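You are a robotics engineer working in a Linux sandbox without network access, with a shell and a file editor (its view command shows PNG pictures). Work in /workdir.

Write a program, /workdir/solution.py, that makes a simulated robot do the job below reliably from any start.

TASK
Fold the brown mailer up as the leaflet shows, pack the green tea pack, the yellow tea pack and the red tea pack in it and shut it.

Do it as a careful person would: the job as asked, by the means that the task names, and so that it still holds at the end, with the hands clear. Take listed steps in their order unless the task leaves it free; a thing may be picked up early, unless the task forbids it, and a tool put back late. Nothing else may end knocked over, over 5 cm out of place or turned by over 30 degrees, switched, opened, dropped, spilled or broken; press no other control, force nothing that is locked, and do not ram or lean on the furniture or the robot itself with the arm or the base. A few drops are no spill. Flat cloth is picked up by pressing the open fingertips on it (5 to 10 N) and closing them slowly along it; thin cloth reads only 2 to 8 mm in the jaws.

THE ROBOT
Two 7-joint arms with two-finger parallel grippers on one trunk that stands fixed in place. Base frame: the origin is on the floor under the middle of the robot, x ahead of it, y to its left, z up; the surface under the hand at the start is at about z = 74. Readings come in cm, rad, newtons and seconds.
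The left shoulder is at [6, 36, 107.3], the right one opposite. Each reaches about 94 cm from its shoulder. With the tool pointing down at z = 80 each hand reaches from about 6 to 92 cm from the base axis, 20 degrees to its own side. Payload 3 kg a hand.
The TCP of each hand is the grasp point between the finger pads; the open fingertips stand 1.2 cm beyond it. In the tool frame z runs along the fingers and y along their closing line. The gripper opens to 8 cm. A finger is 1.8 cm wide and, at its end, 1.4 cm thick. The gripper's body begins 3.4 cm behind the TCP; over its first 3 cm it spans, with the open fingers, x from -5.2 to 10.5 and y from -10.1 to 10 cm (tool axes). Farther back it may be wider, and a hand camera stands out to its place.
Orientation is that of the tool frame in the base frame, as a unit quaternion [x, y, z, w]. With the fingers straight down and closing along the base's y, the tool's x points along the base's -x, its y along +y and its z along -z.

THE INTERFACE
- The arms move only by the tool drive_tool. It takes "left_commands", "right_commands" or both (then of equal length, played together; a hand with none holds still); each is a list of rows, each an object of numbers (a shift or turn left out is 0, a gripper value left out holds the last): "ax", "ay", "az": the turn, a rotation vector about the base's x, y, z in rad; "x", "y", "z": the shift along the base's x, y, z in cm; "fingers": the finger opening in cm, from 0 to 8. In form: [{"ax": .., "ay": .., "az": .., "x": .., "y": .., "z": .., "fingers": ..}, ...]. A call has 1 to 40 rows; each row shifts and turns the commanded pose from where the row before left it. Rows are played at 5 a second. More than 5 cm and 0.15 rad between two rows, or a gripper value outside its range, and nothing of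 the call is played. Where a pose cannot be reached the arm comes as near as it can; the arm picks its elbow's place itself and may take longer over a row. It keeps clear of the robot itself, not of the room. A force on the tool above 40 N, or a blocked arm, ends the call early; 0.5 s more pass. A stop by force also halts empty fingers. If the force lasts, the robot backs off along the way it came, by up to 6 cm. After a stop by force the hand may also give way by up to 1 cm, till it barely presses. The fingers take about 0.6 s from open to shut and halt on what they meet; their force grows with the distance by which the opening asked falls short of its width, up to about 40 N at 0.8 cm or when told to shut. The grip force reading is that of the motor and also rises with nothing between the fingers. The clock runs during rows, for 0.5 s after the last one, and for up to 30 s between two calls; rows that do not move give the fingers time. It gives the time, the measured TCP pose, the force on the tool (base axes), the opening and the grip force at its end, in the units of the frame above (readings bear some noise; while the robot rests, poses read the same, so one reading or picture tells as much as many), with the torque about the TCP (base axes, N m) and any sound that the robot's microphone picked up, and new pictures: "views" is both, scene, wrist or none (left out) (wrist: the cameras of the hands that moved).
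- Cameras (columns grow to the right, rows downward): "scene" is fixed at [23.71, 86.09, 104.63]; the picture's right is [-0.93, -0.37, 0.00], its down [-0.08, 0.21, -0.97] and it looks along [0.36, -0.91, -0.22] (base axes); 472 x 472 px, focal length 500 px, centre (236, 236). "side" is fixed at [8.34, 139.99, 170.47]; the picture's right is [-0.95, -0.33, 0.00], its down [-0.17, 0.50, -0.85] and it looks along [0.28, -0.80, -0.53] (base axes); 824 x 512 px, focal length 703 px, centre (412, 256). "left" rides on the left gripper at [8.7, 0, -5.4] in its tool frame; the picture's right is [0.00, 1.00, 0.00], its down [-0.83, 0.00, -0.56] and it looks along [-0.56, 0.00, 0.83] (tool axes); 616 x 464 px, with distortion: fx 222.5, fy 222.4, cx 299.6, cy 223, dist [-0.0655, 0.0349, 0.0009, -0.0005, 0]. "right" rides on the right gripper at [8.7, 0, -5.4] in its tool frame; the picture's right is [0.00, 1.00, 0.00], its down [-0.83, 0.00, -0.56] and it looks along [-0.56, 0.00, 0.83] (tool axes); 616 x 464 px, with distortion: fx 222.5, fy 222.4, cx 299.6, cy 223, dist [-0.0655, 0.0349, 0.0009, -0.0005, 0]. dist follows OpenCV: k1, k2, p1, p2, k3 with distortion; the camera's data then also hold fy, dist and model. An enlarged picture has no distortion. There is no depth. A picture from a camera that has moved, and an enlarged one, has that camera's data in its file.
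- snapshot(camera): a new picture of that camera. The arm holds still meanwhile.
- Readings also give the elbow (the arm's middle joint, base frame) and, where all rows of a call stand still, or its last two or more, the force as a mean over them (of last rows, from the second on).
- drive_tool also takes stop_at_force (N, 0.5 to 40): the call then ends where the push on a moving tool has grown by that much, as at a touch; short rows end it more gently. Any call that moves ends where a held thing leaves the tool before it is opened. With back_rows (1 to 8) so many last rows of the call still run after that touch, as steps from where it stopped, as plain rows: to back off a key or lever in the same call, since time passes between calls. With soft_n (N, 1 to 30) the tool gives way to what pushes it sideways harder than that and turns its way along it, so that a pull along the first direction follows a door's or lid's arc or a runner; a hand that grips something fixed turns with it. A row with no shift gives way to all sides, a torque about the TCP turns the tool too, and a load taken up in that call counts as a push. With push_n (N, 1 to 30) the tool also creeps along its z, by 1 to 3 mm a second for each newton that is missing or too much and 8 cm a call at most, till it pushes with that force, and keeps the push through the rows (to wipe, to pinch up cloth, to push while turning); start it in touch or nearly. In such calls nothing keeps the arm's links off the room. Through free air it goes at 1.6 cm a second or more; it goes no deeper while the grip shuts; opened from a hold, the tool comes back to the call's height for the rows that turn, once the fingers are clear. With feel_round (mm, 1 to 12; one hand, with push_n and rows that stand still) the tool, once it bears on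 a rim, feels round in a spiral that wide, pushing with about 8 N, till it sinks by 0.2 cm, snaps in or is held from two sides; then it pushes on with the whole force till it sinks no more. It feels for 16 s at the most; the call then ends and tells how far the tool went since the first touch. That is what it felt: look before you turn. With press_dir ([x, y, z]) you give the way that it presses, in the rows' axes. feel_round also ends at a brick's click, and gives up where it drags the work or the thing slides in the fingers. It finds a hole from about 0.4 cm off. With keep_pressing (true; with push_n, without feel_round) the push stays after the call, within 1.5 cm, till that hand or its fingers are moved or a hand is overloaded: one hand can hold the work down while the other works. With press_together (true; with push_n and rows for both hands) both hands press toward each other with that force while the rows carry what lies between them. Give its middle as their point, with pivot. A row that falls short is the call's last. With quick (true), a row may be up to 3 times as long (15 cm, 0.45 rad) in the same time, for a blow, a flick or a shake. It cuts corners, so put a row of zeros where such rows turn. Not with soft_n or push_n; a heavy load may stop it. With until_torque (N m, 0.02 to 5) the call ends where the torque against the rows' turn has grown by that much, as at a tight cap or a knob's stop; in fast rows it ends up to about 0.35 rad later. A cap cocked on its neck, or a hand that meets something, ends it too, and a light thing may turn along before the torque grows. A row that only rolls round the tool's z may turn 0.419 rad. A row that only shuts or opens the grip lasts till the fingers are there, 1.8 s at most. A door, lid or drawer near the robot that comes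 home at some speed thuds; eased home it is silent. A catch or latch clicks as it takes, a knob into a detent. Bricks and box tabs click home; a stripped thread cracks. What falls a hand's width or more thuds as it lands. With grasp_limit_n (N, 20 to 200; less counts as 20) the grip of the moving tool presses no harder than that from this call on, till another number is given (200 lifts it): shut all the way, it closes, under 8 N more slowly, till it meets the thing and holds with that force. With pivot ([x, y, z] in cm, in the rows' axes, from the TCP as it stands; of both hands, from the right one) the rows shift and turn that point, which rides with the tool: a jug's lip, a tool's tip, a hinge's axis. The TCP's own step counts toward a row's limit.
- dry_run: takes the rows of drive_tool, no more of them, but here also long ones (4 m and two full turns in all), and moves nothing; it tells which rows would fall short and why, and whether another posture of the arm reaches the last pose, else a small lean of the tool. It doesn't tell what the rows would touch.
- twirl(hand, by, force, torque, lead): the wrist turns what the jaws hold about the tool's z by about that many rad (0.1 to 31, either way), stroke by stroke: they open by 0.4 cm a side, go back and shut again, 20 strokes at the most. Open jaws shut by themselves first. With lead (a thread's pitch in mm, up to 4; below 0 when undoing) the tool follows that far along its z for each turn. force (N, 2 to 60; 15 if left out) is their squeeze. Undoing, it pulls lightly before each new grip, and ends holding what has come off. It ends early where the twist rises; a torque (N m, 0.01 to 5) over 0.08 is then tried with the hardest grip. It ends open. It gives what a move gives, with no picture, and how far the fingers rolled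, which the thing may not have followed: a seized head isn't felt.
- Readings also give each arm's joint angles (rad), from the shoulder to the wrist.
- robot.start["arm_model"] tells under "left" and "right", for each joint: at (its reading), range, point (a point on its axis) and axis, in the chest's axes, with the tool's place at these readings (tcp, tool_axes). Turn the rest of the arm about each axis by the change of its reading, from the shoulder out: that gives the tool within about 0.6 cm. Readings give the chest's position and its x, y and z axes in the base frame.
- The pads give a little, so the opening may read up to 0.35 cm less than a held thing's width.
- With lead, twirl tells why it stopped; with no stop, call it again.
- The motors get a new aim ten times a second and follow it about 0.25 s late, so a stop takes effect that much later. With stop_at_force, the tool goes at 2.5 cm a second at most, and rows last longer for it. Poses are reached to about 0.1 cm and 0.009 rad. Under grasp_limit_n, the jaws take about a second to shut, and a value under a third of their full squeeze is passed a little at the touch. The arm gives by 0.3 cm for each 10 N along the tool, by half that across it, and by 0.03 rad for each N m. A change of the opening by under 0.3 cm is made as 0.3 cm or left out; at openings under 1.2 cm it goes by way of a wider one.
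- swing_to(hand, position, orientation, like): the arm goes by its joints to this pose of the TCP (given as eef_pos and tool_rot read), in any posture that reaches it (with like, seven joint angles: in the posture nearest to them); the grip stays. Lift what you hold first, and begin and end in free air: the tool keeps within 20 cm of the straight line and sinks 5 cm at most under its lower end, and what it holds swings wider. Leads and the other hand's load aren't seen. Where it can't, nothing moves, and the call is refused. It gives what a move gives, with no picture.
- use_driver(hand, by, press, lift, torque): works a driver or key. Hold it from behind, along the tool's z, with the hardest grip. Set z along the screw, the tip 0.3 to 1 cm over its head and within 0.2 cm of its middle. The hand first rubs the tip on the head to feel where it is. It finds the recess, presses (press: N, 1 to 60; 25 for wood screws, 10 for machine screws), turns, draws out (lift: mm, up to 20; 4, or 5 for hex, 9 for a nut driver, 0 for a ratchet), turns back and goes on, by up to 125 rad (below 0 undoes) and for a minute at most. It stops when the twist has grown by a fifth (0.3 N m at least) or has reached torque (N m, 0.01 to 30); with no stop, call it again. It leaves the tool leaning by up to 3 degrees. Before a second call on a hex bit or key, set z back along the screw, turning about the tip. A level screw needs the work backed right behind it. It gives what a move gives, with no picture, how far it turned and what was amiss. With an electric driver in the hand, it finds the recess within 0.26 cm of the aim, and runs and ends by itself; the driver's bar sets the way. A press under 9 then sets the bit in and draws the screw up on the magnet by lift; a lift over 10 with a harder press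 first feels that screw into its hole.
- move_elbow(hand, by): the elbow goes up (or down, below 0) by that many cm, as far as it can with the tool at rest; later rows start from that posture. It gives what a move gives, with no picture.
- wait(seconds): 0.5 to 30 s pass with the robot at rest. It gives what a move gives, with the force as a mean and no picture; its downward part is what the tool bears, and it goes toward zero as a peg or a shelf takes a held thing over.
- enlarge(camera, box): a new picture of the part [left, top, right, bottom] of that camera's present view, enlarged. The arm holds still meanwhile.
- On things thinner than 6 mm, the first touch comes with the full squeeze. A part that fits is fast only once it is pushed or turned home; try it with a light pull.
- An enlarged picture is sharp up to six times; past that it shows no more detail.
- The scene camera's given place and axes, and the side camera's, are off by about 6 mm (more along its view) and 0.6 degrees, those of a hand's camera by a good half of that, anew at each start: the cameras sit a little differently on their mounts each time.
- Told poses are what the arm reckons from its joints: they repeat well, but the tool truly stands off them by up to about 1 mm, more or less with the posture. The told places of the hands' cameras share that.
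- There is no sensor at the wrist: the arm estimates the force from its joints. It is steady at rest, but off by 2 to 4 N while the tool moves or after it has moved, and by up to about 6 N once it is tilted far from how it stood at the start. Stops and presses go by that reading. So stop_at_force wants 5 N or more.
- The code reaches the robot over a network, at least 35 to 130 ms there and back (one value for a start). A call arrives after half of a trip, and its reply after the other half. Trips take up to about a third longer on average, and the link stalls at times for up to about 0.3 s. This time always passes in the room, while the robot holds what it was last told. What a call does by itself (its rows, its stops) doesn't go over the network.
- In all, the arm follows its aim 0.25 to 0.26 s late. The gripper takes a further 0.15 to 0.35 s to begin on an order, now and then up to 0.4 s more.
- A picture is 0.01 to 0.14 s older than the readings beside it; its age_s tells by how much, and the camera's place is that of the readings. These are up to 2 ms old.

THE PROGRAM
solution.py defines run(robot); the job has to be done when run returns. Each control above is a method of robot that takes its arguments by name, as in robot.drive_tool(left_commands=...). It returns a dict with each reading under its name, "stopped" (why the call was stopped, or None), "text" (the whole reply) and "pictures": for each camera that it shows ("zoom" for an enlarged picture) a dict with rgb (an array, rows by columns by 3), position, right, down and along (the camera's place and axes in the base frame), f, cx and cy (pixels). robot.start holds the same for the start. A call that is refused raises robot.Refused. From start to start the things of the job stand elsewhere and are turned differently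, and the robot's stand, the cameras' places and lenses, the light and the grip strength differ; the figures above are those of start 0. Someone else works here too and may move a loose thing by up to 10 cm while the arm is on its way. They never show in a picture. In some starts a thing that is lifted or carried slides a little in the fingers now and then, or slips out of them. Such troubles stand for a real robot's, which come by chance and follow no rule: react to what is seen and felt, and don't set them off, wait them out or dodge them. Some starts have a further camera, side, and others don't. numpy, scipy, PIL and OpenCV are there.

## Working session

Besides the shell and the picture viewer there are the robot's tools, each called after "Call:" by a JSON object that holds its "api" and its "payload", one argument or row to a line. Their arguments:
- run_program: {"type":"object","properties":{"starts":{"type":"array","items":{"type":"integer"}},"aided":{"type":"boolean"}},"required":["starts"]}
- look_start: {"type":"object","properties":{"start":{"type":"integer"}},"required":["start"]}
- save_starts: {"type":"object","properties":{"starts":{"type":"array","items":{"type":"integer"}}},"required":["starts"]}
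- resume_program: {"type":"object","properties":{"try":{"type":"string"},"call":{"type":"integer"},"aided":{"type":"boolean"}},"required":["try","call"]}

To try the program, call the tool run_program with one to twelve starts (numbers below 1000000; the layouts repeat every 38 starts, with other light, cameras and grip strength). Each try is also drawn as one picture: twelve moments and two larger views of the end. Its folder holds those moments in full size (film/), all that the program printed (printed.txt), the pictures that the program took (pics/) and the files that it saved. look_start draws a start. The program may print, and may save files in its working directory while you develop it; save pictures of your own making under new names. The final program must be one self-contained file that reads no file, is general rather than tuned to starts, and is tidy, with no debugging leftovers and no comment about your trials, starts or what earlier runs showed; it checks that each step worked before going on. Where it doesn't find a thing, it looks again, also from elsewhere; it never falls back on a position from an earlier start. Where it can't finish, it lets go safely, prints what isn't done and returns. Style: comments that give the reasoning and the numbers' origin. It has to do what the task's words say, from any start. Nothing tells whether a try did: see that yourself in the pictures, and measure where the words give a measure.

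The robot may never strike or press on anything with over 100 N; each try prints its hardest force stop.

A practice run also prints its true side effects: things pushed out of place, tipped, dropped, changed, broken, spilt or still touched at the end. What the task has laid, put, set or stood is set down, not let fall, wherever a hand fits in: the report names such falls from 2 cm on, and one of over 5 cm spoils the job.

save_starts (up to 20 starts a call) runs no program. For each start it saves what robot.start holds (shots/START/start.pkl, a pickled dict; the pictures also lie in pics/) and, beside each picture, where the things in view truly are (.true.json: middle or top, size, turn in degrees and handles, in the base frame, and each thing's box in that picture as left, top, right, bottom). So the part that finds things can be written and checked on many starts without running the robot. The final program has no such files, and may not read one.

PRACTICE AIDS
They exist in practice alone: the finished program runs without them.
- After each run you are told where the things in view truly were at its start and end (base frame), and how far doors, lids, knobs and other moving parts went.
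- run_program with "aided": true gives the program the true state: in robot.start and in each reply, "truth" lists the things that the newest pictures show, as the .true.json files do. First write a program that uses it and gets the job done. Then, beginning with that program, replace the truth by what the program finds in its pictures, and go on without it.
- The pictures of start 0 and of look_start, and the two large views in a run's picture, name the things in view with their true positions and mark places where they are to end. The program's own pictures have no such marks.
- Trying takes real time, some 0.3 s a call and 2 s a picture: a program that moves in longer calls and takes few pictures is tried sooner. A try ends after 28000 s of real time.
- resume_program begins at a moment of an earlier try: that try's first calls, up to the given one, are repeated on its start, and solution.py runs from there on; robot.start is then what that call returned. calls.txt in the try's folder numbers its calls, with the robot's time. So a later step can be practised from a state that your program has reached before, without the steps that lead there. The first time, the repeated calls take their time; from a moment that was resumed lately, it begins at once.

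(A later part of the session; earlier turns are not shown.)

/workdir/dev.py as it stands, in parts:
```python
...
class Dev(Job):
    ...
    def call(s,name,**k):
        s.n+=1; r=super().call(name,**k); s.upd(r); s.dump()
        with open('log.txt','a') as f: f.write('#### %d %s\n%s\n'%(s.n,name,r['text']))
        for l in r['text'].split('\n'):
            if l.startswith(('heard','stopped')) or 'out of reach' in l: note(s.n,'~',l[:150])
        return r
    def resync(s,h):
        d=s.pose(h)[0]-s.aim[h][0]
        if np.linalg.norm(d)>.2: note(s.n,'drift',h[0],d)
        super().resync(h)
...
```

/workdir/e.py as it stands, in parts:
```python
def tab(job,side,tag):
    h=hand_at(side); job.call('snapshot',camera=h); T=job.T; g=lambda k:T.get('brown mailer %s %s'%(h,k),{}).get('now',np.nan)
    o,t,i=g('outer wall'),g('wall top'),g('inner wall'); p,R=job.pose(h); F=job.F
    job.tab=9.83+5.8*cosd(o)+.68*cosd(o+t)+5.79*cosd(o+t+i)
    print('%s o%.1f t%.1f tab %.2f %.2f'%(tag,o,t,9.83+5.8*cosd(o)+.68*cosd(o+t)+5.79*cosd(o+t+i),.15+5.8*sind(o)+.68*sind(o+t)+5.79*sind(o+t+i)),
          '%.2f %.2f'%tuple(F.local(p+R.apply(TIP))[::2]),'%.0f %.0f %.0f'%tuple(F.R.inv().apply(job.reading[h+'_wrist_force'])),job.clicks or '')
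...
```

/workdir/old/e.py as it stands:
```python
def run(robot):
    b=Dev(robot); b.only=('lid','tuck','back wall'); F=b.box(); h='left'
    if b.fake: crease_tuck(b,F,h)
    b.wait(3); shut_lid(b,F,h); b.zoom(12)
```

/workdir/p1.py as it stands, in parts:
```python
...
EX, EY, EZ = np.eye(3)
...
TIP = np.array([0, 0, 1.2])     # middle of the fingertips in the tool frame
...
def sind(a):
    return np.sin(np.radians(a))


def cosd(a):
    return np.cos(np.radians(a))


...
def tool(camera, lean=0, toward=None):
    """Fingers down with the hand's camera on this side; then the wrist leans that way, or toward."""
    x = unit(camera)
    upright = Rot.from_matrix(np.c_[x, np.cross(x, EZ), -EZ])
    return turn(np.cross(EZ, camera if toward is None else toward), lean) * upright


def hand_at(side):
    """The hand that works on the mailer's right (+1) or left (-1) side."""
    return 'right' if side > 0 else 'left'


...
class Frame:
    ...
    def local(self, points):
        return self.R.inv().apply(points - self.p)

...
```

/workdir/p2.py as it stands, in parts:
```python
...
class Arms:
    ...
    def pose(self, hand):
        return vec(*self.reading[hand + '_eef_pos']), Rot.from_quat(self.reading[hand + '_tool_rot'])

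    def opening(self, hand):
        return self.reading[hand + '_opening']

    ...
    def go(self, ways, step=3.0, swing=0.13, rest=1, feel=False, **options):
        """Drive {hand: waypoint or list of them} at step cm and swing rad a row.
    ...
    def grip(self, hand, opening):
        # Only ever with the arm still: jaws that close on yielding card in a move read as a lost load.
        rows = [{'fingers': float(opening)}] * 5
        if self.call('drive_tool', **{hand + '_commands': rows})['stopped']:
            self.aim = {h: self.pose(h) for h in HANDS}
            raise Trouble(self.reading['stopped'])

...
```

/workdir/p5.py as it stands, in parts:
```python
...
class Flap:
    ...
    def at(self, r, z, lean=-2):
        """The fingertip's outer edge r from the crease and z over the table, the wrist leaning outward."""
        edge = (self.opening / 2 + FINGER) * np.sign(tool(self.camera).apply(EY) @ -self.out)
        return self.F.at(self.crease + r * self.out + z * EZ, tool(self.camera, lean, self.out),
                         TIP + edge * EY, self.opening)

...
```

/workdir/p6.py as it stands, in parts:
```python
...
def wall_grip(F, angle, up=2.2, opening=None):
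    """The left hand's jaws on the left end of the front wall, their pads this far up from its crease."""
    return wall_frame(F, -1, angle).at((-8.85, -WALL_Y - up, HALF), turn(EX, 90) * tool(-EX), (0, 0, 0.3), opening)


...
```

```bash
cd /workdir && cat p5.py; cat dev.py; cat e_tab.py e_scan.py e_lock.py; diff old/c11/p6.py p6.py
```

```text
# ---------------------------------------------------------------- packs

def pack_grip(job, hand, F, sizes):
    """Jaws across a pack's narrow side, the fingertips 1.45 cm down it."""
    p = F((0, 0, sizes['z'] - 1.45 + TIP[2]))
    R = max((F.R * tool(s * EY) for s in (-1, 1)),
            key=lambda R: min(40, job.wrist_room(hand, [(p, R)])) - abs(job.winding(hand, p, R)[1]) / 10)
    # Outside the upright reach the wrist leans toward it.
    lean = np.interp(job.reach(hand, p), (NEAREST - 8, NEAREST, REACH - 1, REACH + 10), (-16, 0, 0, 28))
    return p, turn(np.cross(p - job.shoulder[hand], EZ), lean) * R, sizes['x'] + 1.5


def take_pack(job, colour):
    """Pick a pack up from the table; gives the hand and where that took hold."""
    F, sizes = job.packs[colour]
    hand = min(HANDS, key=lambda h: job.reach(h, F.p))
    for _ in range(4):
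        # Look from close above, and again if the pack was not quite where the hand was going.
        above = raised(pack_grip(job, hand, F, sizes), 6)
        job.fly({hand: raised(above, 6)})
        job.go({hand: above})
        before, F = F, job.find_pack(colour, [job.view(hand)], sizes)
        if np.linalg.norm(F.p - before.p) < 1 and abs(wrap(2 * (F.yaw - before.yaw))) < 20:
            break
    grip = pack_grip(job, hand, F, sizes)
    job.go({hand: raised(grip, 2.5)})
    job.go({hand: grip}, step=1, stop_at_force=15)
    job.grip(hand, 0)
    if abs(job.opening(hand) - sizes['x']) > 0.5:
        job.grip(hand, 8)
        raise Trouble(f'the {hand} hand has not got the {colour} pack')
    job.load = (hand, [grip[:2]])
    return hand, grip[:2]


def carry(job, way, step=3.0):
    """Move the pack in hand, keeping its trail for a way back."""
    hand, trail = job.load
    trail += [w[:2] for w in way]
    job.go({hand: way}, step=step)
    if job.opening(hand) < 2:
        raise Trouble('the pack has slipped out of the fingers')


def lower(job, hand, waypoint):
    """Let the pack down till it stands; it may have slid in the fingers. Gives how high up that was."""
    job.go({hand: raised(waypoint, 1.5)}, step=1)
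    job.go({hand: raised(waypoint, -0.3)}, step=0.15, feel=True, stop_at_force=7)
    return job.pose(hand)[0][2] - waypoint[0][2]


def release(job, hand):
    job.grip(hand, job.opening(hand) + 0.5)
    job.load = None
    job.go({hand: raised(job.aim[hand], 2.7)}, step=1)


def in_the_way(job, p):
    """Whether a pack there would be met by the blank as it slides and turns, or by the fingers later."""
    G = work_frame(job)
    X, Y, _ = G.local(p)
    swept = min(to_segment(p, a, b) for a, b in ((job.F(BLANK_MIDDLE), turning_place(job)),
                                                 (turning_place(job), G(BLANK_MIDDLE))))
    return swept < BLANK_RADIUS + 6 or (abs(X) < 36.5 and -8 < Y < 7) or (abs(X) < 18 and Y < 0) \
        or not NEAREST < min(job.reach(h, p) for h in HANDS) < REACH - 1


def set_aside(job, colour):
    """Put a pack on the nearest free place that is out of the way and within easy reach."""
    near, _, right, left = job.table
    here = job.packs[colour][0].p
    others = [F.p for c, (F, _) in job.packs.items() if c != colour]
    places = sorted(ground(np.arange(near + 8, 80), np.arange(right + 7, left - 6)).reshape(-1, 3),
                    key=lambda p: np.linalg.norm(p - here))
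    there = next((p for p in places if p[1] * here[1] > 0 and all(np.linalg.norm(p - o) > 10.5 for o in others)
                  and not any(in_the_way(job, p + 1.5 * d) for d in (EX, -EX, EY, -EY))), None)
    if there is None:
        raise Trouble(f'there is no room to put the {colour} pack aside')
    hand, grip = take_pack(job, colour)
    down = (grip[0] + there - here, grip[1])
    # As low as it can go, so that a pack that slips does not tumble.
    height = 4.5 if any(to_segment(o, here, there) < 10 for o in others) else 1.5
    carry(job, [raised(grip, height), raised(down, height)])
    lower(job, hand, down)
    release(job, hand)


def in_box(F, X, z, Y=0):
    return F.at((X, Y, z), tool(-EY))


def put_in(job, colour):
    """Pack from the left to the right.

    The fingers and the side wall leave room for packs only up to 4.2 cm from the middle, so the
    first two are shifted left to make way for the third.
    """
    order = len(job.packed)
    hand, grip = take_pack(job, colour)
    F, side = job.F, 1 if hand == 'right' else -1
    tips = grip[0][2] - TABLE - TIP[2] + 2 * HALF      # the fingertips' height with the pack on the floor
    carry(job, [raised(grip, 4.5)])
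    # Low over the table and in front of the lid's wing, then up beside the wall and over it.
    carry(job, job.flight(hand, in_box(F, 27 * side, tips + 4.2, 2.5)))
    job.confirm([other(hand)])
    X = (-4.1, 1.8, 4.25)[order]
    carry(job, [in_box(F, 17 * side, tips + 4.2), in_box(F, 15 * side, tips + 7.4), in_box(F, X, tips + 7.4)])
    high = lower(job, hand, in_box(F, X, tips))
    if high > 1.3:
        raise Trouble(f'something in the mailer is in the way of the {colour} pack')
    if order == 1:
        job.go({hand: [in_box(F, X, tips + high + 0.3), in_box(F, 0, tips + high + 0.3)]}, step=0.4)
        job.go({hand: in_box(F, 0, tips + high)}, step=0.2)
    release(job, hand)
    if order == 1:
        job.grip(hand, 0)
        job.go({hand: [in_box(F, 3.9, 4.5), in_box(F, 3.9, 1.9)]}, step=1.5)
        job.go({hand: in_box(F, 1.95, 1.9)}, step=0.25)
        job.go({hand: in_box(F, 2.5, 1.9)})


def is_packed(job, colour):
    """Whether the pack's colour is seen inside the mailer's walls."""
    room = [(ORIGIN, vec(*product((-9, 9), (-5.8, 5.8), (0.3, 4.5))))]
    seen = [(v.mask(colour) * v.render(job.F, room)).sum() for v in job.views]
    return sum(seen) > max(30, 0.8 * sum(v.mask(colour).sum() for v in job.views))


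# ---------------------------------------------------------------- the flat blank

# The left front ear stays flat till later, so that the left hand can hold the very end of the front wall.
EARS = ((1, -1), (1, 1), (-1, 1))


def work_frame(job):
    """Where both arms reach all of the mailer: its front toward the robot, turned 15 degrees so that
    the wrists pass each other, the box well on the table and the flat lid short of the leaflet."""
    near, far, _, _ = job.table
    return Frame.flat(min(max(51, near + 6.5), far - 30), 0, -105)


def turning_place(job):
    """Where the blank's middle is while it turns: little of it over the table's edge, none at the leaflet."""
    near, far, _, _ = job.table
    return vec(min(max(55, near + 14), far - BLANK_RADIUS - 1), -1, TABLE)


class Flap:
    """Waypoints for the back of a finger at the free edge of a flap that lies flat."""

    def __init__(self, F, crease, side, length, camera=-1, opening=0):
        self.F, self.crease, self.out = F, vec(*crease, 0), side * EX
        self.length, self.camera, self.opening = length, camera * EY, opening

    def at(self, r, z, lean=-2):
        """The fingertip's outer edge r from the crease and z over the table, the wrist leaning outward."""
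        edge = (self.opening / 2 + FINGER) * np.sign(tool(self.camera).apply(EY) @ -self.out)
        return self.F.at(self.crease + r * self.out + z * EZ, tool(self.camera, lean, self.out),
                         TIP + edge * EY, self.opening)

    def under(self, angle, r, lean, crease=(0, HALF)):
        """That edge against the underside of the flap as it stands at this angle."""
        return self.at(crease[0] + r * cosd(angle) + HALF * sind(angle),
                       crease[1] + r * sind(angle) - HALF * cosd(angle), lean)

    def ready(self):
        return self.at(self.length + 0.7, 1)

    def raise_edge(self, job, hand, first, height):
        """No finger gets under flat card, but one that presses on its cut edge takes it up by friction.

        At first only the fingertip's corner bears on that 3 mm edge, and it soon slips. So a stroke to
        the height first and gently back leaves the edge standing up, where the flat of the finger meets it.
        """
        def stroke(heights, lead, squeeze):
            way = [self.at(np.sqrt(self.length ** 2 - (z + lead) ** 2) - squeeze - 0.06 * z, z) for z in heights]
            job.go({hand: way[0]}, step=0.12)
            job.go({hand: way})

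        clear = self.length + 0.7
        job.go({hand: self.at(clear, -0.1)}, step=0.12, rest=2)
        self.crease[2] += job.pose(hand)[0][2] - self.at(0, 0)[0][2] - 0.03    # the table as this arm feels it
        job.go({hand: [self.at(clear, 0.1), self.at(clear - 0.1, 0)]})
        # 0.25 cm inside the edge's arc presses with some 5 N; from there on the blank gives way.
        stroke([*steps(0, first, 0.4), *steps(first, 1.4, 0.4)], 0, 0.25)
        job.go({hand: [self.at(clear, 1.4), self.at(clear, 0.12)]}, step=0.4)
        stroke(steps(0.12, height, 0.4), 0.5, 0.45)


def room_for(job, hand, way):
    """The least margin, in cm or the like, to the arm's reach, its wrist's stops and the leaflet."""
    far = job.table[1]
    # The leaflet leans back, so only the fingers count in full.
    outermost = max(max(w[0][0] + 6, w[0][0] + 11 * w[1].apply(EX)[0] - 2, w[0][0] + 10 * abs(w[1].apply(EY)[0]))
                    for w in way)
    return min(min(REACH + 2 - job.reach(hand, w[0]) for w in way), job.wrist_room(hand, way) / 4 - 1,
               min(job.reach(hand, w[0]) - 30 for w in way), far + 2 - outermost)


def plan_ear(job, ears):
    """The ear to fold, with the hand for it and the other's hold on the blank, that leaves most room."""
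    plans = []
    for (sx, sy), hand, camera, X, hold_camera in product(ears, HANDS, (-1, 1), (11.6, 16), (-1, 1)):
        flap = Flap(job.F, (sx * EAR_X, sy * 8.3), sx, EAR_LENGTH, camera)
        way = [flap.ready(), flap.under(158, 4.3, 10)]
        hold = job.F.at((-sx * X, 0, 0.02), tool(hold_camera * EY), TIP, 8)
        # Seen from above, each hand has to keep about 14 cm off the line of the other arm.
        apart = min(min(to_segment(w[0], job.shoulder[other(hand)], hold[0]),
                        to_segment(hold[0], job.shoulder[hand], w[0])) for w in way)
        crossed = (hold[0] - way[1][0])[1] * (1 if hand == 'left' else -1) > 6
        room = min(room_for(job, hand, way), room_for(job, other(hand), [hold]), apart - 14, 4) - 10 * crossed
        key = (sx, sy, hand, camera)    # what has not worked once makes way for the next best
        plans.append((room - 0.1 * (camera + hold_camera) - 0.02 * X - 1.5 * job.tried[key], key, flap, way, hold))
    for _, key, flap, way, hold in sorted(plans, key=lambda plan: -plan[0])[:16]:
        if job.reachable({key[2]: way, other(key[2]): [hold]}):
            job.tried[key] += 1
            return key[:2], key[2], flap, hold
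    raise Trouble('no hand can get at an ear')


def fold_ear(job, ears):
    """Bend one of these ears over to 158 degrees, from which it springs back to stand upright."""
    ear, hand, flap, hold = plan_ear(job, ears)
    holder = other(hand)
    job.approach({holder: raised(hold, 0.9), hand: flap.ready()})
    job.go({holder: hold}, step=0.1, rest=2)    # 0.3 cm into the card: some 10 N
    flap.raise_edge(job, hand, 1.9, 3.2)
    job.go({hand: [flap.under(a, np.interp(a, (45, 90), (4.8, 4.3)), np.interp(a, (45, 70), (2, 10)))
                   for a in steps(45, 158, 6)]})
    job.wait(4)
    job.go({hand: [flap.under(a, 4.3, 10) for a in steps(158, 78, 10)] + [flap.at(2.5, 8, 10)]})
    job.angles['ear', *ear] = 90


def ear_grip(F, ear, lean=0, wall=0, back=0, opening=None, camera=-1):
    """Jaws on a standing ear whose wall is at this angle; the wrist leans toward the wall's free edge."""
    sx, sy = ear
    return wall_frame(F, sy, wall).at((sx * EAR_X, sy * (WALL_Y + 2.6), HALF + 4.1),
                                      tool(camera * EY, lean, sy * EY), (0, 0, 0.3 + back), opening)


def take_ear(job, hand, F, ear, lean=0, wall=0, camera=-1):
    job.go({hand: ear_grip(F, ear, lean, wall, camera=camera)}, step=1.5)
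    job.pinch(hand, 'ear')


def leave_ear(job, hand, F, ear, lean=0, wall=0, camera=-1):
    job.grip(hand, 4)
    job.go({hand: ear_grip(F, ear, lean, wall, back=4, camera=camera)}, step=1.5)


def slide_blank(job, ears):
    """Pull the blank by a standing ear to the turning place, turn it and bring it to the work place.

    If no wrist can go all the way, it goes as far as one can.
    """
    F, G = job.F, work_frame(job)
    rest = wrap(G.yaw - F.yaw)
    plans = []
    for by in [rest] + [rest - np.sign(rest) * 360] * int(abs(rest) > 120):
        stops = [(*F(BLANK_MIDDLE)[:2], F.yaw / 3), (*G(BLANK_MIDDLE)[:2], (F.yaw + by) / 3)]
        if abs(by) > 20:
            stops[1:1] = [(*turning_place(job)[:2], stop[2]) for stop in stops]
        frames = [F] + [Frame(vec(x, y, TABLE) - turn(EZ, 3 * a).apply(BLANK_MIDDLE), turn(EZ, 3 * a))
                        for x, y, a in path(*stops, size=1.5)]
        for ear, hand, camera in product(ears, HANDS, (-1, 1)):
            way = [ear_grip(frame, ear, camera=camera) for frame in frames]
            n = next(n for n in range(len(way), -1, -2) if n < 2 or room_for(job, hand, way[:n]) > 0)
            if n > 1:
                left = abs(wrap(frames[n - 1].yaw - G.yaw)) + 3 * np.linalg.norm(frames[n - 1].p - G.p)
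                plans.append((min(room_for(job, hand, way[:n]), 6) - left - abs(by) / 100 - 8 * job.tried[ear, hand],
                              ear, hand, camera, way[:n], frames[n - 1]))
    if not plans:
        raise Trouble('no hand can slide the blank')
    _, ear, hand, camera, way, end = max(plans, key=lambda plan: plan[0])
    job.tried[ear, hand] += 1
    idle = home(other(hand))[0]
    job.go({other(hand): (idle + 22 * np.sign(idle[1]) * EY, None)}, step=4.8)     # the way may cross the middle
    job.approach({hand: ear_grip(F, ear, back=3.5, opening=5, camera=camera)})
    take_ear(job, hand, F, ear, camera=camera)
    job.go({hand: way}, rest=2)
    job.F = end
    job.tried.clear()
    leave_ear(job, hand, end, ear, camera=camera)


def lay_out(job):
    """The next step toward the blank lying at the work place with these ears standing; False if none is left."""
    standing = [ear for ear in EARS if job.measure(('ear', *ear), range(0, 125, 5)) > 65]
    job.angles.update({('ear', *ear): 90 for ear in standing})
    job.locate(job.views)
    for colour in PACKS:
        job.search(partial(job.find_pack, colour), job.views)
    G = work_frame(job)
    placed = np.linalg.norm(job.F.p - G.p) < 2 and abs(wrap(job.F.yaw - G.yaw)) < 3
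    blocking = [c for c in PACKS if in_the_way(job, job.packs[c][0].p)]
    if blocking:
        set_aside(job, max(blocking, key=lambda c: abs(job.packs[c][0].p[1])))
    elif standing and not placed:
        slide_blank(job, standing)
    elif len(standing) < len(EARS):
        fold_ear(job, [ear for ear in EARS if ear not in standing])
    else:
        return False
    return True


import pickle
np.set_printoptions(precision=2,suppress=True,legacy='1.25')
def note(*a):
    with open('notes.txt','a') as f: print(*a,file=f)
def short(name): return ''.join(w[0] for w in name.split()[2:]).upper()
class Dev(Job):
    def __init__(s,robot):
        s.n=0; s.T={}; s.stage=0
        if STATE: robot.start.update({k:v for k,v in MODEL.items() if k not in robot.start})
        super().__init__(robot); s.upd(robot.start)
        if STATE:
            s.n=N0; s.stage,F,s.angles,s.table,cams,s.packed=STATE; s.F=Frame.flat(*F)
            for c,(m,t) in zip(s.cameras.values(),cams): c.mount=vec(*m); c.table_tone=vec(*t)
    def dump(s):
        if s.F and s.table:
            with open('states.txt','a') as f: print(s.n,(s.stage,(*map(float,s.F.p[:2]),float(s.F.yaw)),{k:float(v) for k,v in s.angles.items()},tuple(map(float,s.table)),[(c.mount.tolist(),c.table_tone.tolist()) for c in s.cameras.values()],s.packed),file=f)
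    def upd(s,r):
        tr=r.get('truth')
        if isinstance(tr,dict): tr=tr.get('things',tr)
        for t in tr or []:
            o=s.T.get(t['name']); s.T[t['name']]=dict(t,n=s.n)
            if o and ('pack' in t['name'] or t['name']=='brown mailer') and np.linalg.norm(np.subtract(o['centre'],t['centre']))>1: note(s.n,'moved',t['name'],o['centre'],t['centre'],t['yaw'],t.get('tilt'))
    def call(s,name,**k):
        s.n+=1; r=super().call(name,**k); s.upd(r); s.dump()
        with open('log.txt','a') as f: f.write('#### %d %s\n%s\n'%(s.n,name,r['text']))
        for l in r['text'].split('\n'):
            if l.startswith(('heard','stopped')) or 'out of reach' in l: note(s.n,'~',l[:150])
        return r
    def resync(s,h):
        d=s.pose(h)[0]-s.aim[h][0]
        if np.linalg.norm(d)>.2: note(s.n,'drift',h[0],d)
        super().resync(h)
    def hinges(s): return ' '.join('%s=%.0f'%(short(n),t['now']) for n,t in sorted(s.T.items()) if 'now' in t and t['n']>=s.n-1 and abs(t['now'])>1.5)
    def ang(s,tag,hands=HANDS):
        for h in hands: s.call('snapshot',camera=h)
        note(s.n,tag,s.hinges(),s.off(),*[vec(*s.reading[h+'_wrist_force']).round() for h in HANDS])
    def off(s):
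        m=s.T.get('brown mailer'); return 'off %s %.1f'%(s.F.local(vec(*m['centre']))[:2],wrap(m['yaw']-s.F.yaw)) if m else ''
    def locate(s,views,loose=(),cameras=()):
        try: super().locate(views,loose,cameras)
        finally:
            if s.F: note(s.n,'locate q%.2f'%s.share,s.F.p[:2],'%.1f'%s.F.yaw,s.off(),*['%s=%.0f'%(k,s.angles.get(k,0)) for k in loose],s.hinges(),*[c.mount*[1,1,1,57,57,57] for c in cameras])
    def measure(s,crease,choices):
        a=super().measure(crease,choices)
        if a: note(s.n,'measure',crease,a)
        return a
    def confirm(s,hands):
        try: super().confirm(hands)
        finally: note(s.n,'confirm %.2f'%s.share)
    def find_pack(s,c,views,lying=None):
        F=super().find_pack(c,views,lying); t=s.T.get(c+' tea pack')
        note(s.n,'pack',c,F.p[:2],'q%.2f'%s.share,s.packs[c][1]['z'],*(('off',F.local(vec(*t['centre']))[:2],'%.0f'%(wrap(2*(t['yaw']-F.yaw))/2)) if t else ())); return F
def traced(f):
    def g(job,*a,**k):
        note(job.n,'>>',f.__name__,*a); r=f(job,*a,**k)
        if f.__name__=='roll_side': note(job.n,'lay%.2f'%job.share)
        return r
    return g
for name in 'set_aside put_in fold_ear slide_blank raise_walls roll_side lock_side change_hands turn_ear_in fold_wing start_tuck crease_tuck shut_lid let_go'.split(): globals()[name]=traced(globals()[name])
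UPTO=9
def run(robot):
    job=Dev(robot)
    for i,(what,step) in enumerate(STAGES[:UPTO]):
        if i<job.stage: continue
        job.stage=i; job.dump(); note(job.n,'== stage',i,job.table)
        try: persist(job,step)
        except Trouble as e: let_go(job); print('STOP',job.n,what,e); return
    print('done',job.n)
def tab(job,side,tag):
    h=hand_at(side); job.call('snapshot',camera=h); T=job.T; g=lambda k:T.get('brown mailer %s %s'%(h,k),{}).get('now',np.nan)
    o,t,i=g('outer wall'),g('wall top'),g('inner wall'); p,R=job.pose(h); F=job.F
    print('%s o%.1f t%.1f i%.1f tab %.2f %.2f e%.0f/%.0f w%.0f/%.0f'%(tag,o,t,i,9.83+5.8*cosd(o)+.68*cosd(o+t)+5.79*cosd(o+t+i),.15+5.8*sind(o)+.68*sind(o+t)+5.79*sind(o+t+i),g('front ear'),g('back ear'),*[T.get('brown mailer %s wall'%k,{}).get('now',np.nan) for k in('front','back')]),
          F.local(p+R.apply(TIP)),F.R.inv().apply(job.reading[h+'_wrist_force']).round(),job.clicks or '')
def tab(job,side,tag):
    h=hand_at(side); job.call('snapshot',camera=h); T=job.T; g=lambda k:T.get('brown mailer %s %s'%(h,k),{}).get('now',np.nan)
    o,t,i=g('outer wall'),g('wall top'),g('inner wall'); p,R=job.pose(h); F=job.F
    job.tab=9.83+5.8*cosd(o)+.68*cosd(o+t)+5.79*cosd(o+t+i)
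    print('%s o%.1f t%.1f tab %.2f %.2f'%(tag,o,t,9.83+5.8*cosd(o)+.68*cosd(o+t)+5.79*cosd(o+t+i),.15+5.8*sind(o)+.68*sind(o+t)+5.79*sind(o+t+i)),
          '%.2f %.2f'%tuple(F.local(p+R.apply(TIP))[::2]),'%.0f %.0f %.0f'%tuple(F.R.inv().apply(job.reading[h+'_wrist_force'])),job.clicks or '')
def tab(job,side,tag):
    h=hand_at(side); job.call('snapshot',camera=h); T=job.T; g=lambda k:T.get('brown mailer %s %s'%(h,k),{}).get('now',np.nan)
    o,t,i=g('outer wall'),g('wall top'),g('inner wall'); p,R=job.pose(h); F=job.F
    job.tab=9.83+5.8*cosd(o)+.68*cosd(o+t)+5.79*cosd(o+t+i)
    print('%s o%.1f t%.1f tab %.2f %.2f'%(tag,o,t,9.83+5.8*cosd(o)+.68*cosd(o+t)+5.79*cosd(o+t+i),.15+5.8*sind(o)+.68*sind(o+t)+5.79*sind(o+t+i)),
          '%.2f %.2f'%tuple(F.local(p+R.apply(TIP))[::2]),'%.0f %.0f %.0f'%tuple(F.R.inv().apply(job.reading[h+'_wrist_force'])),job.clicks or '')
def run(robot):
    job=Dev(robot); side=SIDE; hand=hand_at(side); F=job.F
    def mid(z,X=9.45,Y=-.5): return F.at((side * X, Y - 0.17 * max(0, 1.65 - z), z), tool(-EY))
    for X,g in [(9.55,g) for g in (1.15,1.1,1.05,1,.95,.9,.85)]+[(10.1,.7),(10.1,.85)]:
        job.go({hand:mid(2.1,X)},step=.3); job.grip(hand,2); job.grip(hand,g)
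        job.go({hand: mid(1.35,X)}, step=0.1, feel=True); tab(job,side,'%.2f g%.2f/%.2f'%(X,g,job.opening(hand)))
        if job.clicks: break
def tab(job,side,tag):
    h=hand_at(side); job.call('snapshot',camera=h); T=job.T; g=lambda k:T.get('brown mailer %s %s'%(h,k),{}).get('now',np.nan)
    o,t,i=g('outer wall'),g('wall top'),g('inner wall'); p,R=job.pose(h); F=job.F
    job.tab=9.83+5.8*cosd(o)+.68*cosd(o+t)+5.79*cosd(o+t+i)
    print('%s o%.1f t%.1f tab %.2f %.2f'%(tag,o,t,9.83+5.8*cosd(o)+.68*cosd(o+t)+5.79*cosd(o+t+i),.15+5.8*sind(o)+.68*sind(o+t)+5.79*sind(o+t+i)),
          '%.2f %.2f'%tuple(F.local(p+R.apply(TIP))[::2]),'%.0f %.0f %.0f'%tuple(F.R.inv().apply(job.reading[h+'_wrist_force'])),job.clicks or '')
def run(robot):
    job=Dev(robot); side=SIDE
    go,grip=job.go,job.grip
    def g1(*a,**k): r=go(*a,**k); tab(job,side,'go'); return r
    def g2(h,o): grip(h,o); tab(job,side,'grip%.1f %.2f'%(o,job.opening(h)))
    job.go,job.grip=g1,g2
    lock_side(job,side)
61c61
<         flap.raise_edge(job, hand, 2.6, 3.6)
---
>         flap.raise_edge(job, hand, 5.5, 3.6)
79,80c79,80
<     """Set the inner wall against the ears and press it down, till its two tabs click into the floor's slots."""
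<     hand, F = hand_at(side), job.F
---
>     """Squeeze the rolled side together and press it down, till its two tabs click into the floor's slots."""
>     hand = hand_at(side)
82,84c82,86
<     def pad(X, z):
<         """The inner finger's pad at X, with the jaws 3 cm apart. Pressing bends the arm backward."""
<         return F.at((side * (X + 1.5), -0.5 - 0.17 * max(0, 1.65 - z), z), tool(-EY))
---
>     def down_to(z):
>         """The gripper's body meets the top strip at 1.65 and presses 26 N harder for each cm more,
>         which bends the arm backward."""
>         job.go({hand: job.F.at((side * 9.45, -0.5 - 0.17 * max(0, 1.65 - z), z), tool(-EY))},
>                step=0.12, rest=2, feel=True)
86d87
<     job.grip(hand, 3)
88,96c89,90
<     for ease, depth in ((0.45, 0.15), (0.25, 0.05), (0.65, 0.05), (0.45, -0.1), (0.1, -0.1)):
<         # The wall ends up at X = 9; the two arms give 0.1 cm a newton, so 10 is a push of 10 N.
<         job.go({hand: pad(8.2, 2)}, step=0.3)
<         job.go({hand: pad(10, 2.3)}, step=0.15, rest=2)
<         # The gripper's body meets the top strip at 1.65 and presses 26 N harder for each cm more. Once
<         # friction holds the tabs over their slots the finger lets off, for they need a straight 32 N.
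<         job.go({hand: [pad(9.8, 1.7), pad(9.8, 1)]}, step=0.1)
<         job.go({hand: [pad(9.7 - ease, 0.85), pad(9.7 - ease, depth)]}, step=0.1, rest=4, feel=True)
<         job.go({hand: [pad(9.3, 1.7), pad(8.5, 2.6)]}, step=0.3, rest=2)
---
>     for opening, depth in ((0.7, 0.8), (0.7, 0.5), (0.5, 0.4), (0.85, 0.3)):
>         down_to(2.1)
97a92,96
>         # The three plies are 1 cm thick, so this is about 10 N: enough to drag the tabs over the
>         # floor to their slots, and little enough to let the inner wall slide down.
>         job.grip(hand, opening)
>         down_to(depth)
>         job.grip(hand, 3)
101a101,102
>     down_to(0.6)
>     down_to(2.1)
```

```bash
cd /workdir && cat e_tab.py > e.py && cat >> e.py <<'E'
def run(robot):
    job=Dev(robot); side=1; hand=hand_at(side); F=job.F
    def mid(z,X=9.45,Y=-.5): return F.at((side * X, Y - 0.17 * max(0, 1.65 - z), z), tool(-EY))
    for X,g in [(9.55,g) for g in (0.93,.88,.98)]:
        job.go({hand:mid(2.1,X)},step=.3); job.grip(hand,2); job.grip(hand,g); tab(job,side,'%.2f g%.2f/%.2f'%(X,g,job.opening(hand)))
        for z in (1.3,1.0,.7,.5):
            job.go({hand: mid(z,X)}, step=0.1, feel=True); tab(job,side,'  z%.2f /%.2f'%(z,job.opening(hand)))
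        if job.clicks: break
E
./mk res 097_start6 201 e.py
```

```text
(no output)
```

Call:
{"api": "resume_program", "payload": {
  "try": "097_start6",
  "call": 201,
  "aided": true
}}

```text
start 6: the program ran to its end; ended at 412 s after 36 calls; force stops 0; side effects: parcel front is still touched; parcel left front ear is still touched; parcel right side is still touched; parcel right inner is still touched; parcel left back ear is still touched; parcel right roll is still touched; picture: runs/100_start6/film.png
truly, at the start (base frame, cm): brown mailer middle [49.6, 1.2, 74.1], turned -103.0 degrees; green tea pack middle [72.7, 20.3, 75.5], turned -153.0 degrees; brown mailer inside top [50.0, 1.1, 74.3], turned -103.0 degrees; yellow tea pack middle [58.1, -29.8, 75.5], turned 71.0 degrees; red tea pack middle [75.8, -21.0, 75.5], turned -172.0 degrees; brown mailer right inner wall middle [45.3, -17.5, 74.1], turned to 0.0 degrees (shut 90.0, open 0.0); brown mailer left inner wall middle [53.8, 19.9, 74.1], turned to 0.0 degrees (shut 90.0, open 0.0); brown mailer right wall top middle [46.0, -14.4, 74.1], turned to 0.0 degrees (shut 90.0, open 0.0); brown mailer left wall top middle [53.1, 16.8, 74.1], turned to 0.0 degrees (shut 90.0, open 0.0); brown mailer right back ear middle [55.4, -12.5, 74.1], turned to 0.0 degrees (shut 90.0, open 0.0); brown mailer right outer wall middle [46.8, -11.2, 74.1], turned to -0.0 degrees (shut 90.0, open 0.0); brown mailer left back ear middle [60.7, 11.1, 74.1], turned to 0.0 degrees (shut 90.0, open 0.0); brown mailer left outer wall middle [52.4, 13.7, 74.1], turned to -0.0 degrees (shut 90.0, open 0.0); brown mailer right lid wing middle [64.3, -13.2, 74.1], turned to 0.0 degrees (shut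 90.0, open 0.0); brown mailer left lid wing middle [69.1, 7.9, 74.1], turned to 0.0 degrees (shut 90.0, open 0.0); brown mailer right front ear middle [38.4, -8.7, 74.1], turned to -0.0 degrees (shut 90.0, open 0.0)
truly, at the end (base frame, cm): brown mailer middle [51.5, -0.1, 74.1], turned -105.0 degrees; green tea pack middle [75.7, 24.0, 75.5], turned -153.0 degrees; yellow tea pack middle [58.9, -33.1, 75.5], turned 71.0 degrees; brown mailer right outer wall middle [49.0, -9.7, 77.1], turned to 89.9 degrees (shut 90.0, open 0.0); brown mailer right inner wall middle [49.2, -9.0, 77.3], turned to 109.2 degrees (shut 90.0, open 0.0); brown mailer right front ear middle [46.0, -8.5, 76.9], turned to 89.6 degrees (shut 90.0, open 0.0); brown mailer left front ear middle [48.8, 13.0, 76.9], turned to -1.1 degrees (shut 90.0, open 0.0); brown mailer right wall top middle [49.1, -9.4, 80.1], turned to 69.4 degrees (shut 90.0, open 0.0); brown mailer left outer wall middle [54.7, 12.2, 74.2], turned to 0.9 degrees (shut 90.0, open 0.0); brown mailer front wall middle [45.8, 1.3, 77.0], turned to 91.5 degrees (shut 90.0, open 0.0); brown mailer left back ear middle [57.2, 8.1, 77.0], turned to 91.4 degrees (shut 90.0, open 0.0); brown mailer left wall top middle [55.5, 15.3, 74.3], turned to -0.0 degrees (shut 90.0, open 0.0); brown mailer right lid wing middle [55.0, -12.3, 85.8], turned to 0.1 degrees (shut 90.0, open 0.0); brown mailer back wall middle [57.3, -1.7, 77.1], turned to 87.2 degrees (shut 90.0, open 0.0); brown mailer left inner wall middle [56.3, 18.4, 74.3], turned to 0.0 degrees (shut 90.0, open 0.0); brown mailer lid middle [57.7, -1.8, 85.7], turned to 0.1 degrees (shut 90.0, open 0.0)
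truly, parts that move: brown mailer right inner wall turns from 90 (shut) to 0 (open) degrees: 0 at the start, 0 to 114.5 on the way, 109.2 at the end; brown mailer left inner wall turns from 90 (shut) to 0 (open) degrees: 0 at the start, 0 to 0 on the way, 0 at the end; brown mailer right wall top turns from 90 (shut) to 0 (open) degrees: 0 at the start, 0 to 71.3 on the way, 69.4 at the end; brown mailer left wall top turns from 90 (shut) to 0 (open) degrees: 0 at the start, 0 to 0 on the way, -0 at the end; brown mailer right back ear turns from 90 (shut) to 0 (open) degrees: 0 at the start, 0 to 0 on the way, 0 at the end; brown mailer right outer wall turns from 90 (shut) to 0 (open) degrees: -0 at the start, -0 to 90.3 on the way, 89.9 at the end; brown mailer left back ear turns from 90 (shut) to 0 (open) degrees: 0 at the start, 0 to 92.7 on the way, 91.4 at the end; brown mailer left outer wall turns from 90 (shut) to 0 (open) degrees: -0 at the start, -0 to 1 on the way, 0.9 at the end
9.55 g0.93/0.99 o89.9 t68.9 tab 9.09 0.41 9.57 2.04 5 -2 -1 
  z1.30 /0.99 o90.0 t68.7 tab 9.14 0.41 9.57 1.72 7 -3 12 
  z1.00 /0.99 o89.9 t69.5 tab 9.11 0.40 9.56 1.69 6 -2 16 
  z0.70 /1.01 o89.9 t70.6 tab 9.09 0.39 9.54 1.68 7 -4 24 
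  z0.50 /1.01 o89.8 t71.3 tab 9.09 0.38 9.53 1.67 6 -2 29 
9.55 g0.88/0.92 o90.3 t65.3 tab 9.19 0.44 9.59 2.10 3 -1 -1 
  z1.30 /0.92 o90.1 t67.3 tab 9.19 0.42 9.61 1.74 2 -1 11 
  z1.00 /0.95 o90.0 t68.7 tab 9.17 0.41 9.61 1.71 3 -3 18 
  z0.70 /0.97 o89.9 t70.0 tab 9.14 0.39 9.60 1.70 5 -1 21 
  z0.50 /0.99 o89.9 t70.8 tab 9.12 0.39 9.57 1.67 5 -3 32 
9.55 g0.98/0.99 o90.1 t65.6 tab 9.11 0.44 9.63 2.17 1 -1 -1 
  z1.30 /1.03 o90.0 t68.4 tab 9.07 0.41 9.61 1.73 1 -1 10 
  z1.00 /1.06 o89.9 t69.3 tab 9.05 0.40 9.60 1.70 2 -2 16 
  z0.70 /1.06 o89.9 t69.4 tab 9.05 0.40 9.60 1.69 1 -2 23 
  z0.50 /1.06 o89.9 t69.4 tab 9.05 0.40 9.60 1.69 2 -4 29
```

```bash
cd /workdir && cat e_tab.py > e.py && cat >> e.py <<'E'
def run(robot):
    job=Dev(robot); side=1; hand=hand_at(side); F=job.F
    def pad(X, z): return F.at((side * (X + 1.5), -0.5 - 0.17 * max(0, 1.65 - z), z), tool(-EY))
    job.grip(hand, 3)
    for ease, depth in ((0.45, 0.15), (0.25, 0.05)):
        for X,z in [(8.2,2),(9.2,2.2),(9.6,2.3),(10,2.3),(9.8,1.7),(9.8,1.3),(9.8,1),(9.7-ease,.85),(9.7-ease,.6),(9.7-ease,.35),(9.7-ease,depth),(9.3,1.7),(8.5,2.6)]:
            job.go({hand: pad(X,z)}, step=0.12, feel=True); tab(job,side,'%.2f %.2f'%(X,z))
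        job.resync(hand)
        if job.clicks: break
E
./mk res 097_start6 201 e.py
```

```text
(no output)
```

Call:
{"api": "resume_program", "payload": {
  "try": "097_start6",
  "call": 201,
  "aided": true
}}

```text
start 6: the program ran to its end; ended at 398 s after 27 calls; force stops 1, the hardest at 40 N; side effects: parcel front is still touched; parcel left front ear is still touched; picture: runs/101_start6/film.png
truly, at the start (base frame, cm): brown mailer middle [49.6, 1.2, 74.1], turned -103.0 degrees; green tea pack middle [72.7, 20.3, 75.5], turned -153.0 degrees; brown mailer inside top [50.0, 1.1, 74.3], turned -103.0 degrees; yellow tea pack middle [58.1, -29.8, 75.5], turned 71.0 degrees; red tea pack middle [75.8, -21.0, 75.5], turned -172.0 degrees; brown mailer right inner wall middle [45.3, -17.5, 74.1], turned to 0.0 degrees (shut 90.0, open 0.0); brown mailer left inner wall middle [53.8, 19.9, 74.1], turned to 0.0 degrees (shut 90.0, open 0.0); brown mailer right wall top middle [46.0, -14.4, 74.1], turned to 0.0 degrees (shut 90.0, open 0.0); brown mailer left wall top middle [53.1, 16.8, 74.1], turned to 0.0 degrees (shut 90.0, open 0.0); brown mailer right back ear middle [55.4, -12.5, 74.1], turned to 0.0 degrees (shut 90.0, open 0.0); brown mailer right outer wall middle [46.8, -11.2, 74.1], turned to -0.0 degrees (shut 90.0, open 0.0); brown mailer left back ear middle [60.7, 11.1, 74.1], turned to 0.0 degrees (shut 90.0, open 0.0); brown mailer left outer wall middle [52.4, 13.7, 74.1], turned to -0.0 degrees (shut 90.0, open 0.0); brown mailer right lid wing middle [64.3, -13.2, 74.1], turned to 0.0 degrees (shut 90.0, open 0.0); brown mailer left lid wing middle [69.1, 7.9, 74.1], turned to 0.0 degrees (shut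 90.0, open 0.0); brown mailer right front ear middle [38.4, -8.7, 74.1], turned to -0.0 degrees (shut 90.0, open 0.0)
truly, at the end (base frame, cm): brown mailer middle [51.4, -0.3, 74.2], turned -105.0 degrees; green tea pack middle [75.7, 24.0, 75.5], turned -153.0 degrees; yellow tea pack middle [58.9, -33.1, 75.5], turned 71.0 degrees; brown mailer right outer wall middle [48.9, -9.8, 77.1], turned to 89.5 degrees (shut 90.0, open 0.0); brown mailer right wall top middle [49.0, -9.5, 80.0], turned to 90.9 degrees (shut 90.0, open 0.0); brown mailer right front ear middle [45.9, -8.7, 76.9], turned to 89.5 degrees (shut 90.0, open 0.0); brown mailer left front ear middle [48.9, 12.9, 77.0], turned to -1.2 degrees (shut 90.0, open 0.0); brown mailer left outer wall middle [54.7, 12.0, 74.2], turned to 0.5 degrees (shut 90.0, open 0.0); brown mailer front wall middle [45.8, 1.2, 77.1], turned to 91.3 degrees (shut 90.0, open 0.0); brown mailer left back ear middle [57.2, 8.0, 77.0], turned to 90.5 degrees (shut 90.0, open 0.0); brown mailer left wall top middle [55.6, 15.1, 74.2], turned to -0.0 degrees (shut 90.0, open 0.0); brown mailer right lid wing middle [54.9, -12.4, 85.8], turned to 0.1 degrees (shut 90.0, open 0.0); brown mailer back wall middle [57.3, -1.9, 77.1], turned to 87.5 degrees (shut 90.0, open 0.0); brown mailer left inner wall middle [56.4, 18.2, 74.3], turned to 0.0 degrees (shut 90.0, open 0.0); brown mailer lid middle [57.7, -2.0, 85.7], turned to 0.1 degrees (shut 90.0, open 0.0); brown mailer left lid wing middle [60.5, 8.5, 85.8], turned to 0.1 degrees (shut 90.0, open 0.0)
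truly, parts that move: brown mailer right inner wall turns from 90 (shut) to 0 (open) degrees: 0 at the start, 0 to 111.9 on the way, 88.3 at the end; brown mailer left inner wall turns from 90 (shut) to 0 (open) degrees: 0 at the start, 0 to 0 on the way, 0 at the end; brown mailer right wall top turns from 90 (shut) to 0 (open) degrees: 0 at the start, 0 to 90.9 on the way, 90.9 at the end; brown mailer left wall top turns from 90 (shut) to 0 (open) degrees: 0 at the start, 0 to 0 on the way, -0 at the end; brown mailer right back ear turns from 90 (shut) to 0 (open) degrees: 0 at the start, 0 to 0 on the way, 0 at the end; brown mailer right outer wall turns from 90 (shut) to 0 (open) degrees: -0 at the start, -0 to 90 on the way, 89.5 at the end; brown mailer left back ear turns from 90 (shut) to 0 (open) degrees: 0 at the start, 0 to 92.5 on the way, 90.5 at the end; brown mailer left outer wall turns from 90 (shut) to 0 (open) degrees: -0 at the start, -0 to 0.5 on the way, 0.5 at the end
8.20 2.00 o88.9 t69.3 tab 7.90 0.59 9.70 1.94 1 0 1 
9.20 2.20 o89.9 t69.2 tab 9.09 0.40 10.64 2.13 -0 1 -2 
9.60 2.30 o90.0 t68.6 tab 9.20 0.41 10.92 2.16 -5 -0 -2 
10.00 2.30 o90.0 t68.2 tab 9.20 0.41 11.14 2.17 -8 -1 -1 
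9.80 1.70 o90.0 t68.1 tab 9.20 0.41 11.13 1.81 -5 -2 3 
9.80 1.30 o90.0 t68.4 tab 9.20 0.41 11.12 1.73 -3 -4 11 
9.80 1.00 o90.0 t69.2 tab 9.19 0.40 11.10 1.68 -3 -3 19 
9.25 0.85 o89.9 t70.3 tab 9.18 0.39 10.85 1.65 6 -5 23 
9.25 0.60 o89.9 t70.8 tab 9.15 0.38 10.82 1.64 5 -4 28 
9.25 0.35 o89.8 t71.5 tab 9.13 0.38 10.79 1.63 7 -5 33 
9.25 0.15 o89.6 t90.9 tab 9.07 0.16 10.71 1.49 4 -1 4 2
9.30 1.70 o89.5 t90.9 tab 9.07 0.16 10.74 1.61 3 0 1 2
8.50 2.60 o89.5 t90.9 tab 9.07 0.16 10.00 2.51 4 -1 0 2
```

```bash
cd /workdir && cat e_tab.py > e.py && cat >> e.py <<'E'
def run(robot):
    job=Dev(robot); side=-1; hand=hand_at(side); F=job.F
    def mid(z,X=9.45,Y=-.5): return F.at((side * X, Y - 0.17 * max(0, 1.65 - z), z), tool(-EY))
    tab(job,side,'start')
    for X,g in [(9.45,g) for g in (0.7,)]:
        job.go({hand:mid(2.1,X)},step=.3); job.grip(hand,2); tab(job,side,'g2'); job.grip(hand,g); tab(job,side,'%.2f g%.2f/%.2f'%(X,g,job.opening(hand)))
        for z in (1.8,1.6,1.45,1.3,1.15,1.0,.85,.7,.5):
            job.go({hand: mid(z,X)}, step=0.1, feel=True); tab(job,side,'  z%.2f /%.2f'%(z,job.opening(hand)))
            if job.clicks: break
E
./mk res 084_start40 207 e.py
```

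```text
(no output)
```

Call:
{"api": "resume_program", "payload": {
  "try": "084_start40",
  "call": 207,
  "aided": true
}}

```text
start 40: the program ran to its end; ended at 448 s after 18 calls; force stops 0; side effects: parcel front is still touched; parcel left side is still touched; parcel left inner is still touched; parcel left roll is still touched; picture: runs/102_start40/film.png
truly, at the start (base frame, cm): brown mailer middle [57.8, -6.9, 74.1], turned -73.0 degrees; green tea pack middle [75.3, 31.0, 75.5], turned -166.0 degrees; brown mailer inside top [58.2, -6.7, 74.3], turned -73.0 degrees; yellow tea pack middle [55.8, -36.3, 75.5], turned -166.0 degrees; red tea pack middle [66.4, -42.2, 75.5], turned -144.0 degrees; brown mailer left inner wall middle [52.3, 11.5, 74.1], turned to 0.0 degrees (shut 90.0, open 0.0); brown mailer left wall top middle [53.2, 8.5, 74.1], turned to 0.0 degrees (shut 90.0, open 0.0); brown mailer left outer wall middle [54.1, 5.4, 74.1], turned to -0.0 degrees (shut 90.0, open 0.0); brown mailer left back ear middle [62.6, 7.2, 74.1], turned to 0.0 degrees (shut 90.0, open 0.0); brown mailer right inner wall middle [63.3, -25.2, 74.1], turned to 0.0 degrees (shut 90.0, open 0.0); brown mailer right wall top middle [62.4, -22.2, 74.1], turned to 0.0 degrees (shut 90.0, open 0.0); brown mailer right front ear middle [52.9, -20.9, 74.1], turned to -0.0 degrees (shut 90.0, open 0.0); brown mailer left front ear middle [46.0, 2.3, 74.1], turned to -0.0 degrees (shut 90.0, open 0.0); brown mailer right outer wall middle [61.4, -19.1, 74.1], turned to -0.0 degrees (shut 90.0, open 0.0); brown mailer left lid wing middle [71.5, 8.6, 74.1], turned to 0.0 degrees (shut 90.0, open 0.0); brown mailer back wall middle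 [66.2, -4.3, 74.1], turned to -0.0 degrees (shut 90.0, open 0.0)
truly, at the end (base frame, cm): brown mailer middle [51.5, 0.3, 74.2], turned -105.0 degrees; green tea pack middle [75.3, 31.0, 75.5], turned -166.0 degrees; brown mailer inside top [51.9, 0.2, 74.3], turned -105.0 degrees; brown mailer left outer wall middle [54.0, 9.8, 77.1], turned to 89.7 degrees (shut 90.0, open 0.0); brown mailer left inner wall middle [53.8, 9.2, 77.2], turned to 100.2 degrees (shut 90.0, open 0.0); brown mailer left front ear middle [50.7, 10.3, 76.9], turned to 89.5 degrees (shut 90.0, open 0.0); brown mailer left wall top middle [53.9, 9.5, 80.0], turned to 80.2 degrees (shut 90.0, open 0.0); brown mailer left back ear middle [57.1, 8.6, 77.0], turned to 89.5 degrees (shut 90.0, open 0.0); brown mailer right inner wall middle [49.2, -8.6, 77.1], turned to 90.1 degrees (shut 90.0, open 0.0); brown mailer right outer wall middle [49.0, -9.3, 77.1], turned to 89.5 degrees (shut 90.0, open 0.0); brown mailer right wall top middle [49.1, -8.9, 80.0], turned to 89.2 degrees (shut 90.0, open 0.0); brown mailer front wall middle [45.8, 1.8, 77.0], turned to 89.6 degrees (shut 90.0, open 0.0); brown mailer right back ear middle [52.3, -9.8, 77.0], turned to 89.5 degrees (shut 90.0, open 0.0); brown mailer left lid wing middle [60.1, 9.2, 85.8], turned to 0.0 degrees (shut 90.0, open 0.0); brown mailer back wall middle [57.2, -1.2, 77.1], turned to 89.0 degrees (shut 90.0, open 0.0); brown mailer lid middle [57.4, -1.3, 85.7], turned to 0.0 degrees (shut 90.0, open 0.0)
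truly, parts that move: brown mailer left inner wall turns from 90 (shut) to 0 (open) degrees: 0 at the start, 0 to 109.5 on the way, 100.2 at the end; brown mailer left wall top turns from 90 (shut) to 0 (open) degrees: 0 at the start, 0 to 91.5 on the way, 80.2 at the end; brown mailer left outer wall turns from 90 (shut) to 0 (open) degrees: -0 at the start, -0 to 89.9 on the way, 89.7 at the end; brown mailer left back ear turns from 90 (shut) to 0 (open) degrees: 0 at the start, 0 to 89.6 on the way, 89.5 at the end; brown mailer right inner wall turns from 90 (shut) to 0 (open) degrees: 0 at the start, 0 to 90.1 on the way, 90.1 at the end; brown mailer right wall top turns from 90 (shut) to 0 (open) degrees: 0 at the start, 0 to 89.2 on the way, 89.2 at the end; brown mailer right front ear turns from 90 (shut) to 0 (open) degrees: -0 at the start, -0 to -0 on the way, -0 at the end; brown mailer left front ear turns from 90 (shut) to 0 (open) degrees: -0 at the start, -0 to 90.8 on the way, 89.5 at the end
start o86.7 t67.1 tab 6.02 1.65 -9.49 2.67 2 -0 1 
g2 o88.9 t79.9 tab 7.98 0.44 -9.31 2.03 5 -2 1 
9.45 g0.70/1.01 o89.9 t69.3 tab 9.07 0.40 -9.43 2.10 4 -2 0 
  z1.80 /0.94 o89.9 t72.1 tab 9.20 0.37 -9.39 1.98 4 -2 2 
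  z1.60 /0.94 o89.8 t76.7 tab 9.20 0.32 -9.41 1.86 3 -3 6 
  z1.45 /0.94 o89.7 t77.3 tab 9.20 0.31 -9.42 1.79 3 -2 7 
  z1.30 /0.94 o89.7 t77.9 tab 9.20 0.31 -9.40 1.60 2 -2 7 
  z1.15 /0.95 o89.7 t79.9 tab 9.19 0.28 -9.40 1.54 3 -1 9 
  z1.00 /0.95 o89.7 t80.2 tab 9.20 0.28 -9.40 1.53 2 -0 11 2
```

```bash
cd /workdir && cat > e_tab.py <<'E'
def tab(job,side,tag):
    h=hand_at(side); job.call('snapshot',camera=h); T=job.T; g=lambda k:T.get('brown mailer %s %s'%(h,k),{}).get('now',np.nan)
    o,t,i=g('outer wall'),g('wall top'),g('inner wall'); p,R=job.pose(h); F=job.F
    job.tab=9.83+5.8*cosd(o)+.68*cosd(o+t)+5.79*cosd(o+t+i)
    print('%s o%.1f t%.1f tab %.2f %.2f'%(tag,o,t,9.83+5.8*cosd(o)+.68*cosd(o+t)+5.79*cosd(o+t+i),.15+5.8*sind(o)+.68*sind(o+t)+5.79*sind(o+t+i)),
          'w%.1f/%.1f'%tuple(T.get('brown mailer %s wall'%k,{}).get('now',np.nan) for k in('front','back')),
          '%.2f %.2f'%tuple(F.local(p+R.apply(TIP))[::2]),'%.0f %.0f %.0f'%tuple(F.R.inv().apply(job.reading[h+'_wrist_force'])),job.clicks or '')
E
cat e_tab.py > e.py && cat >> e.py <<'E'
def run(robot):
    job=Dev(robot); side=1; hand=hand_at(side); F=job.F
    def mid(z,X=9.45,Y=-.5): return F.at((side * X, Y - 0.17 * max(0, 1.65 - z), z), tool(-EY))
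    tab(job,side,'start')
    for a in (93,91,89):
        job.go({'left': wall_grip(F, a, 2.1)}, swing=0.05, rest=2); job.call('snapshot',camera='left'); tab(job,side,'wall%d'%a)
    for X,g in [(9.45,g) for g in (0.7,)]:
        job.go({hand:mid(2.1,X)},step=.3); job.grip(hand,2); tab(job,side,'g2'); job.grip(hand,g); tab(job,side,'%.2f g%.2f/%.2f'%(X,g,job.opening(hand)))
        for z in (1.8,1.6,1.45,1.3,1.15,1.0,.85,.7,.5):
            job.go({hand: mid(z,X)}, step=0.1, feel=True); tab(job,side,'  z%.2f /%.2f'%(z,job.opening(hand)))
            if job.clicks: break
E
./mk res 097_start6 201 e.py
```

```text
(no output)
```

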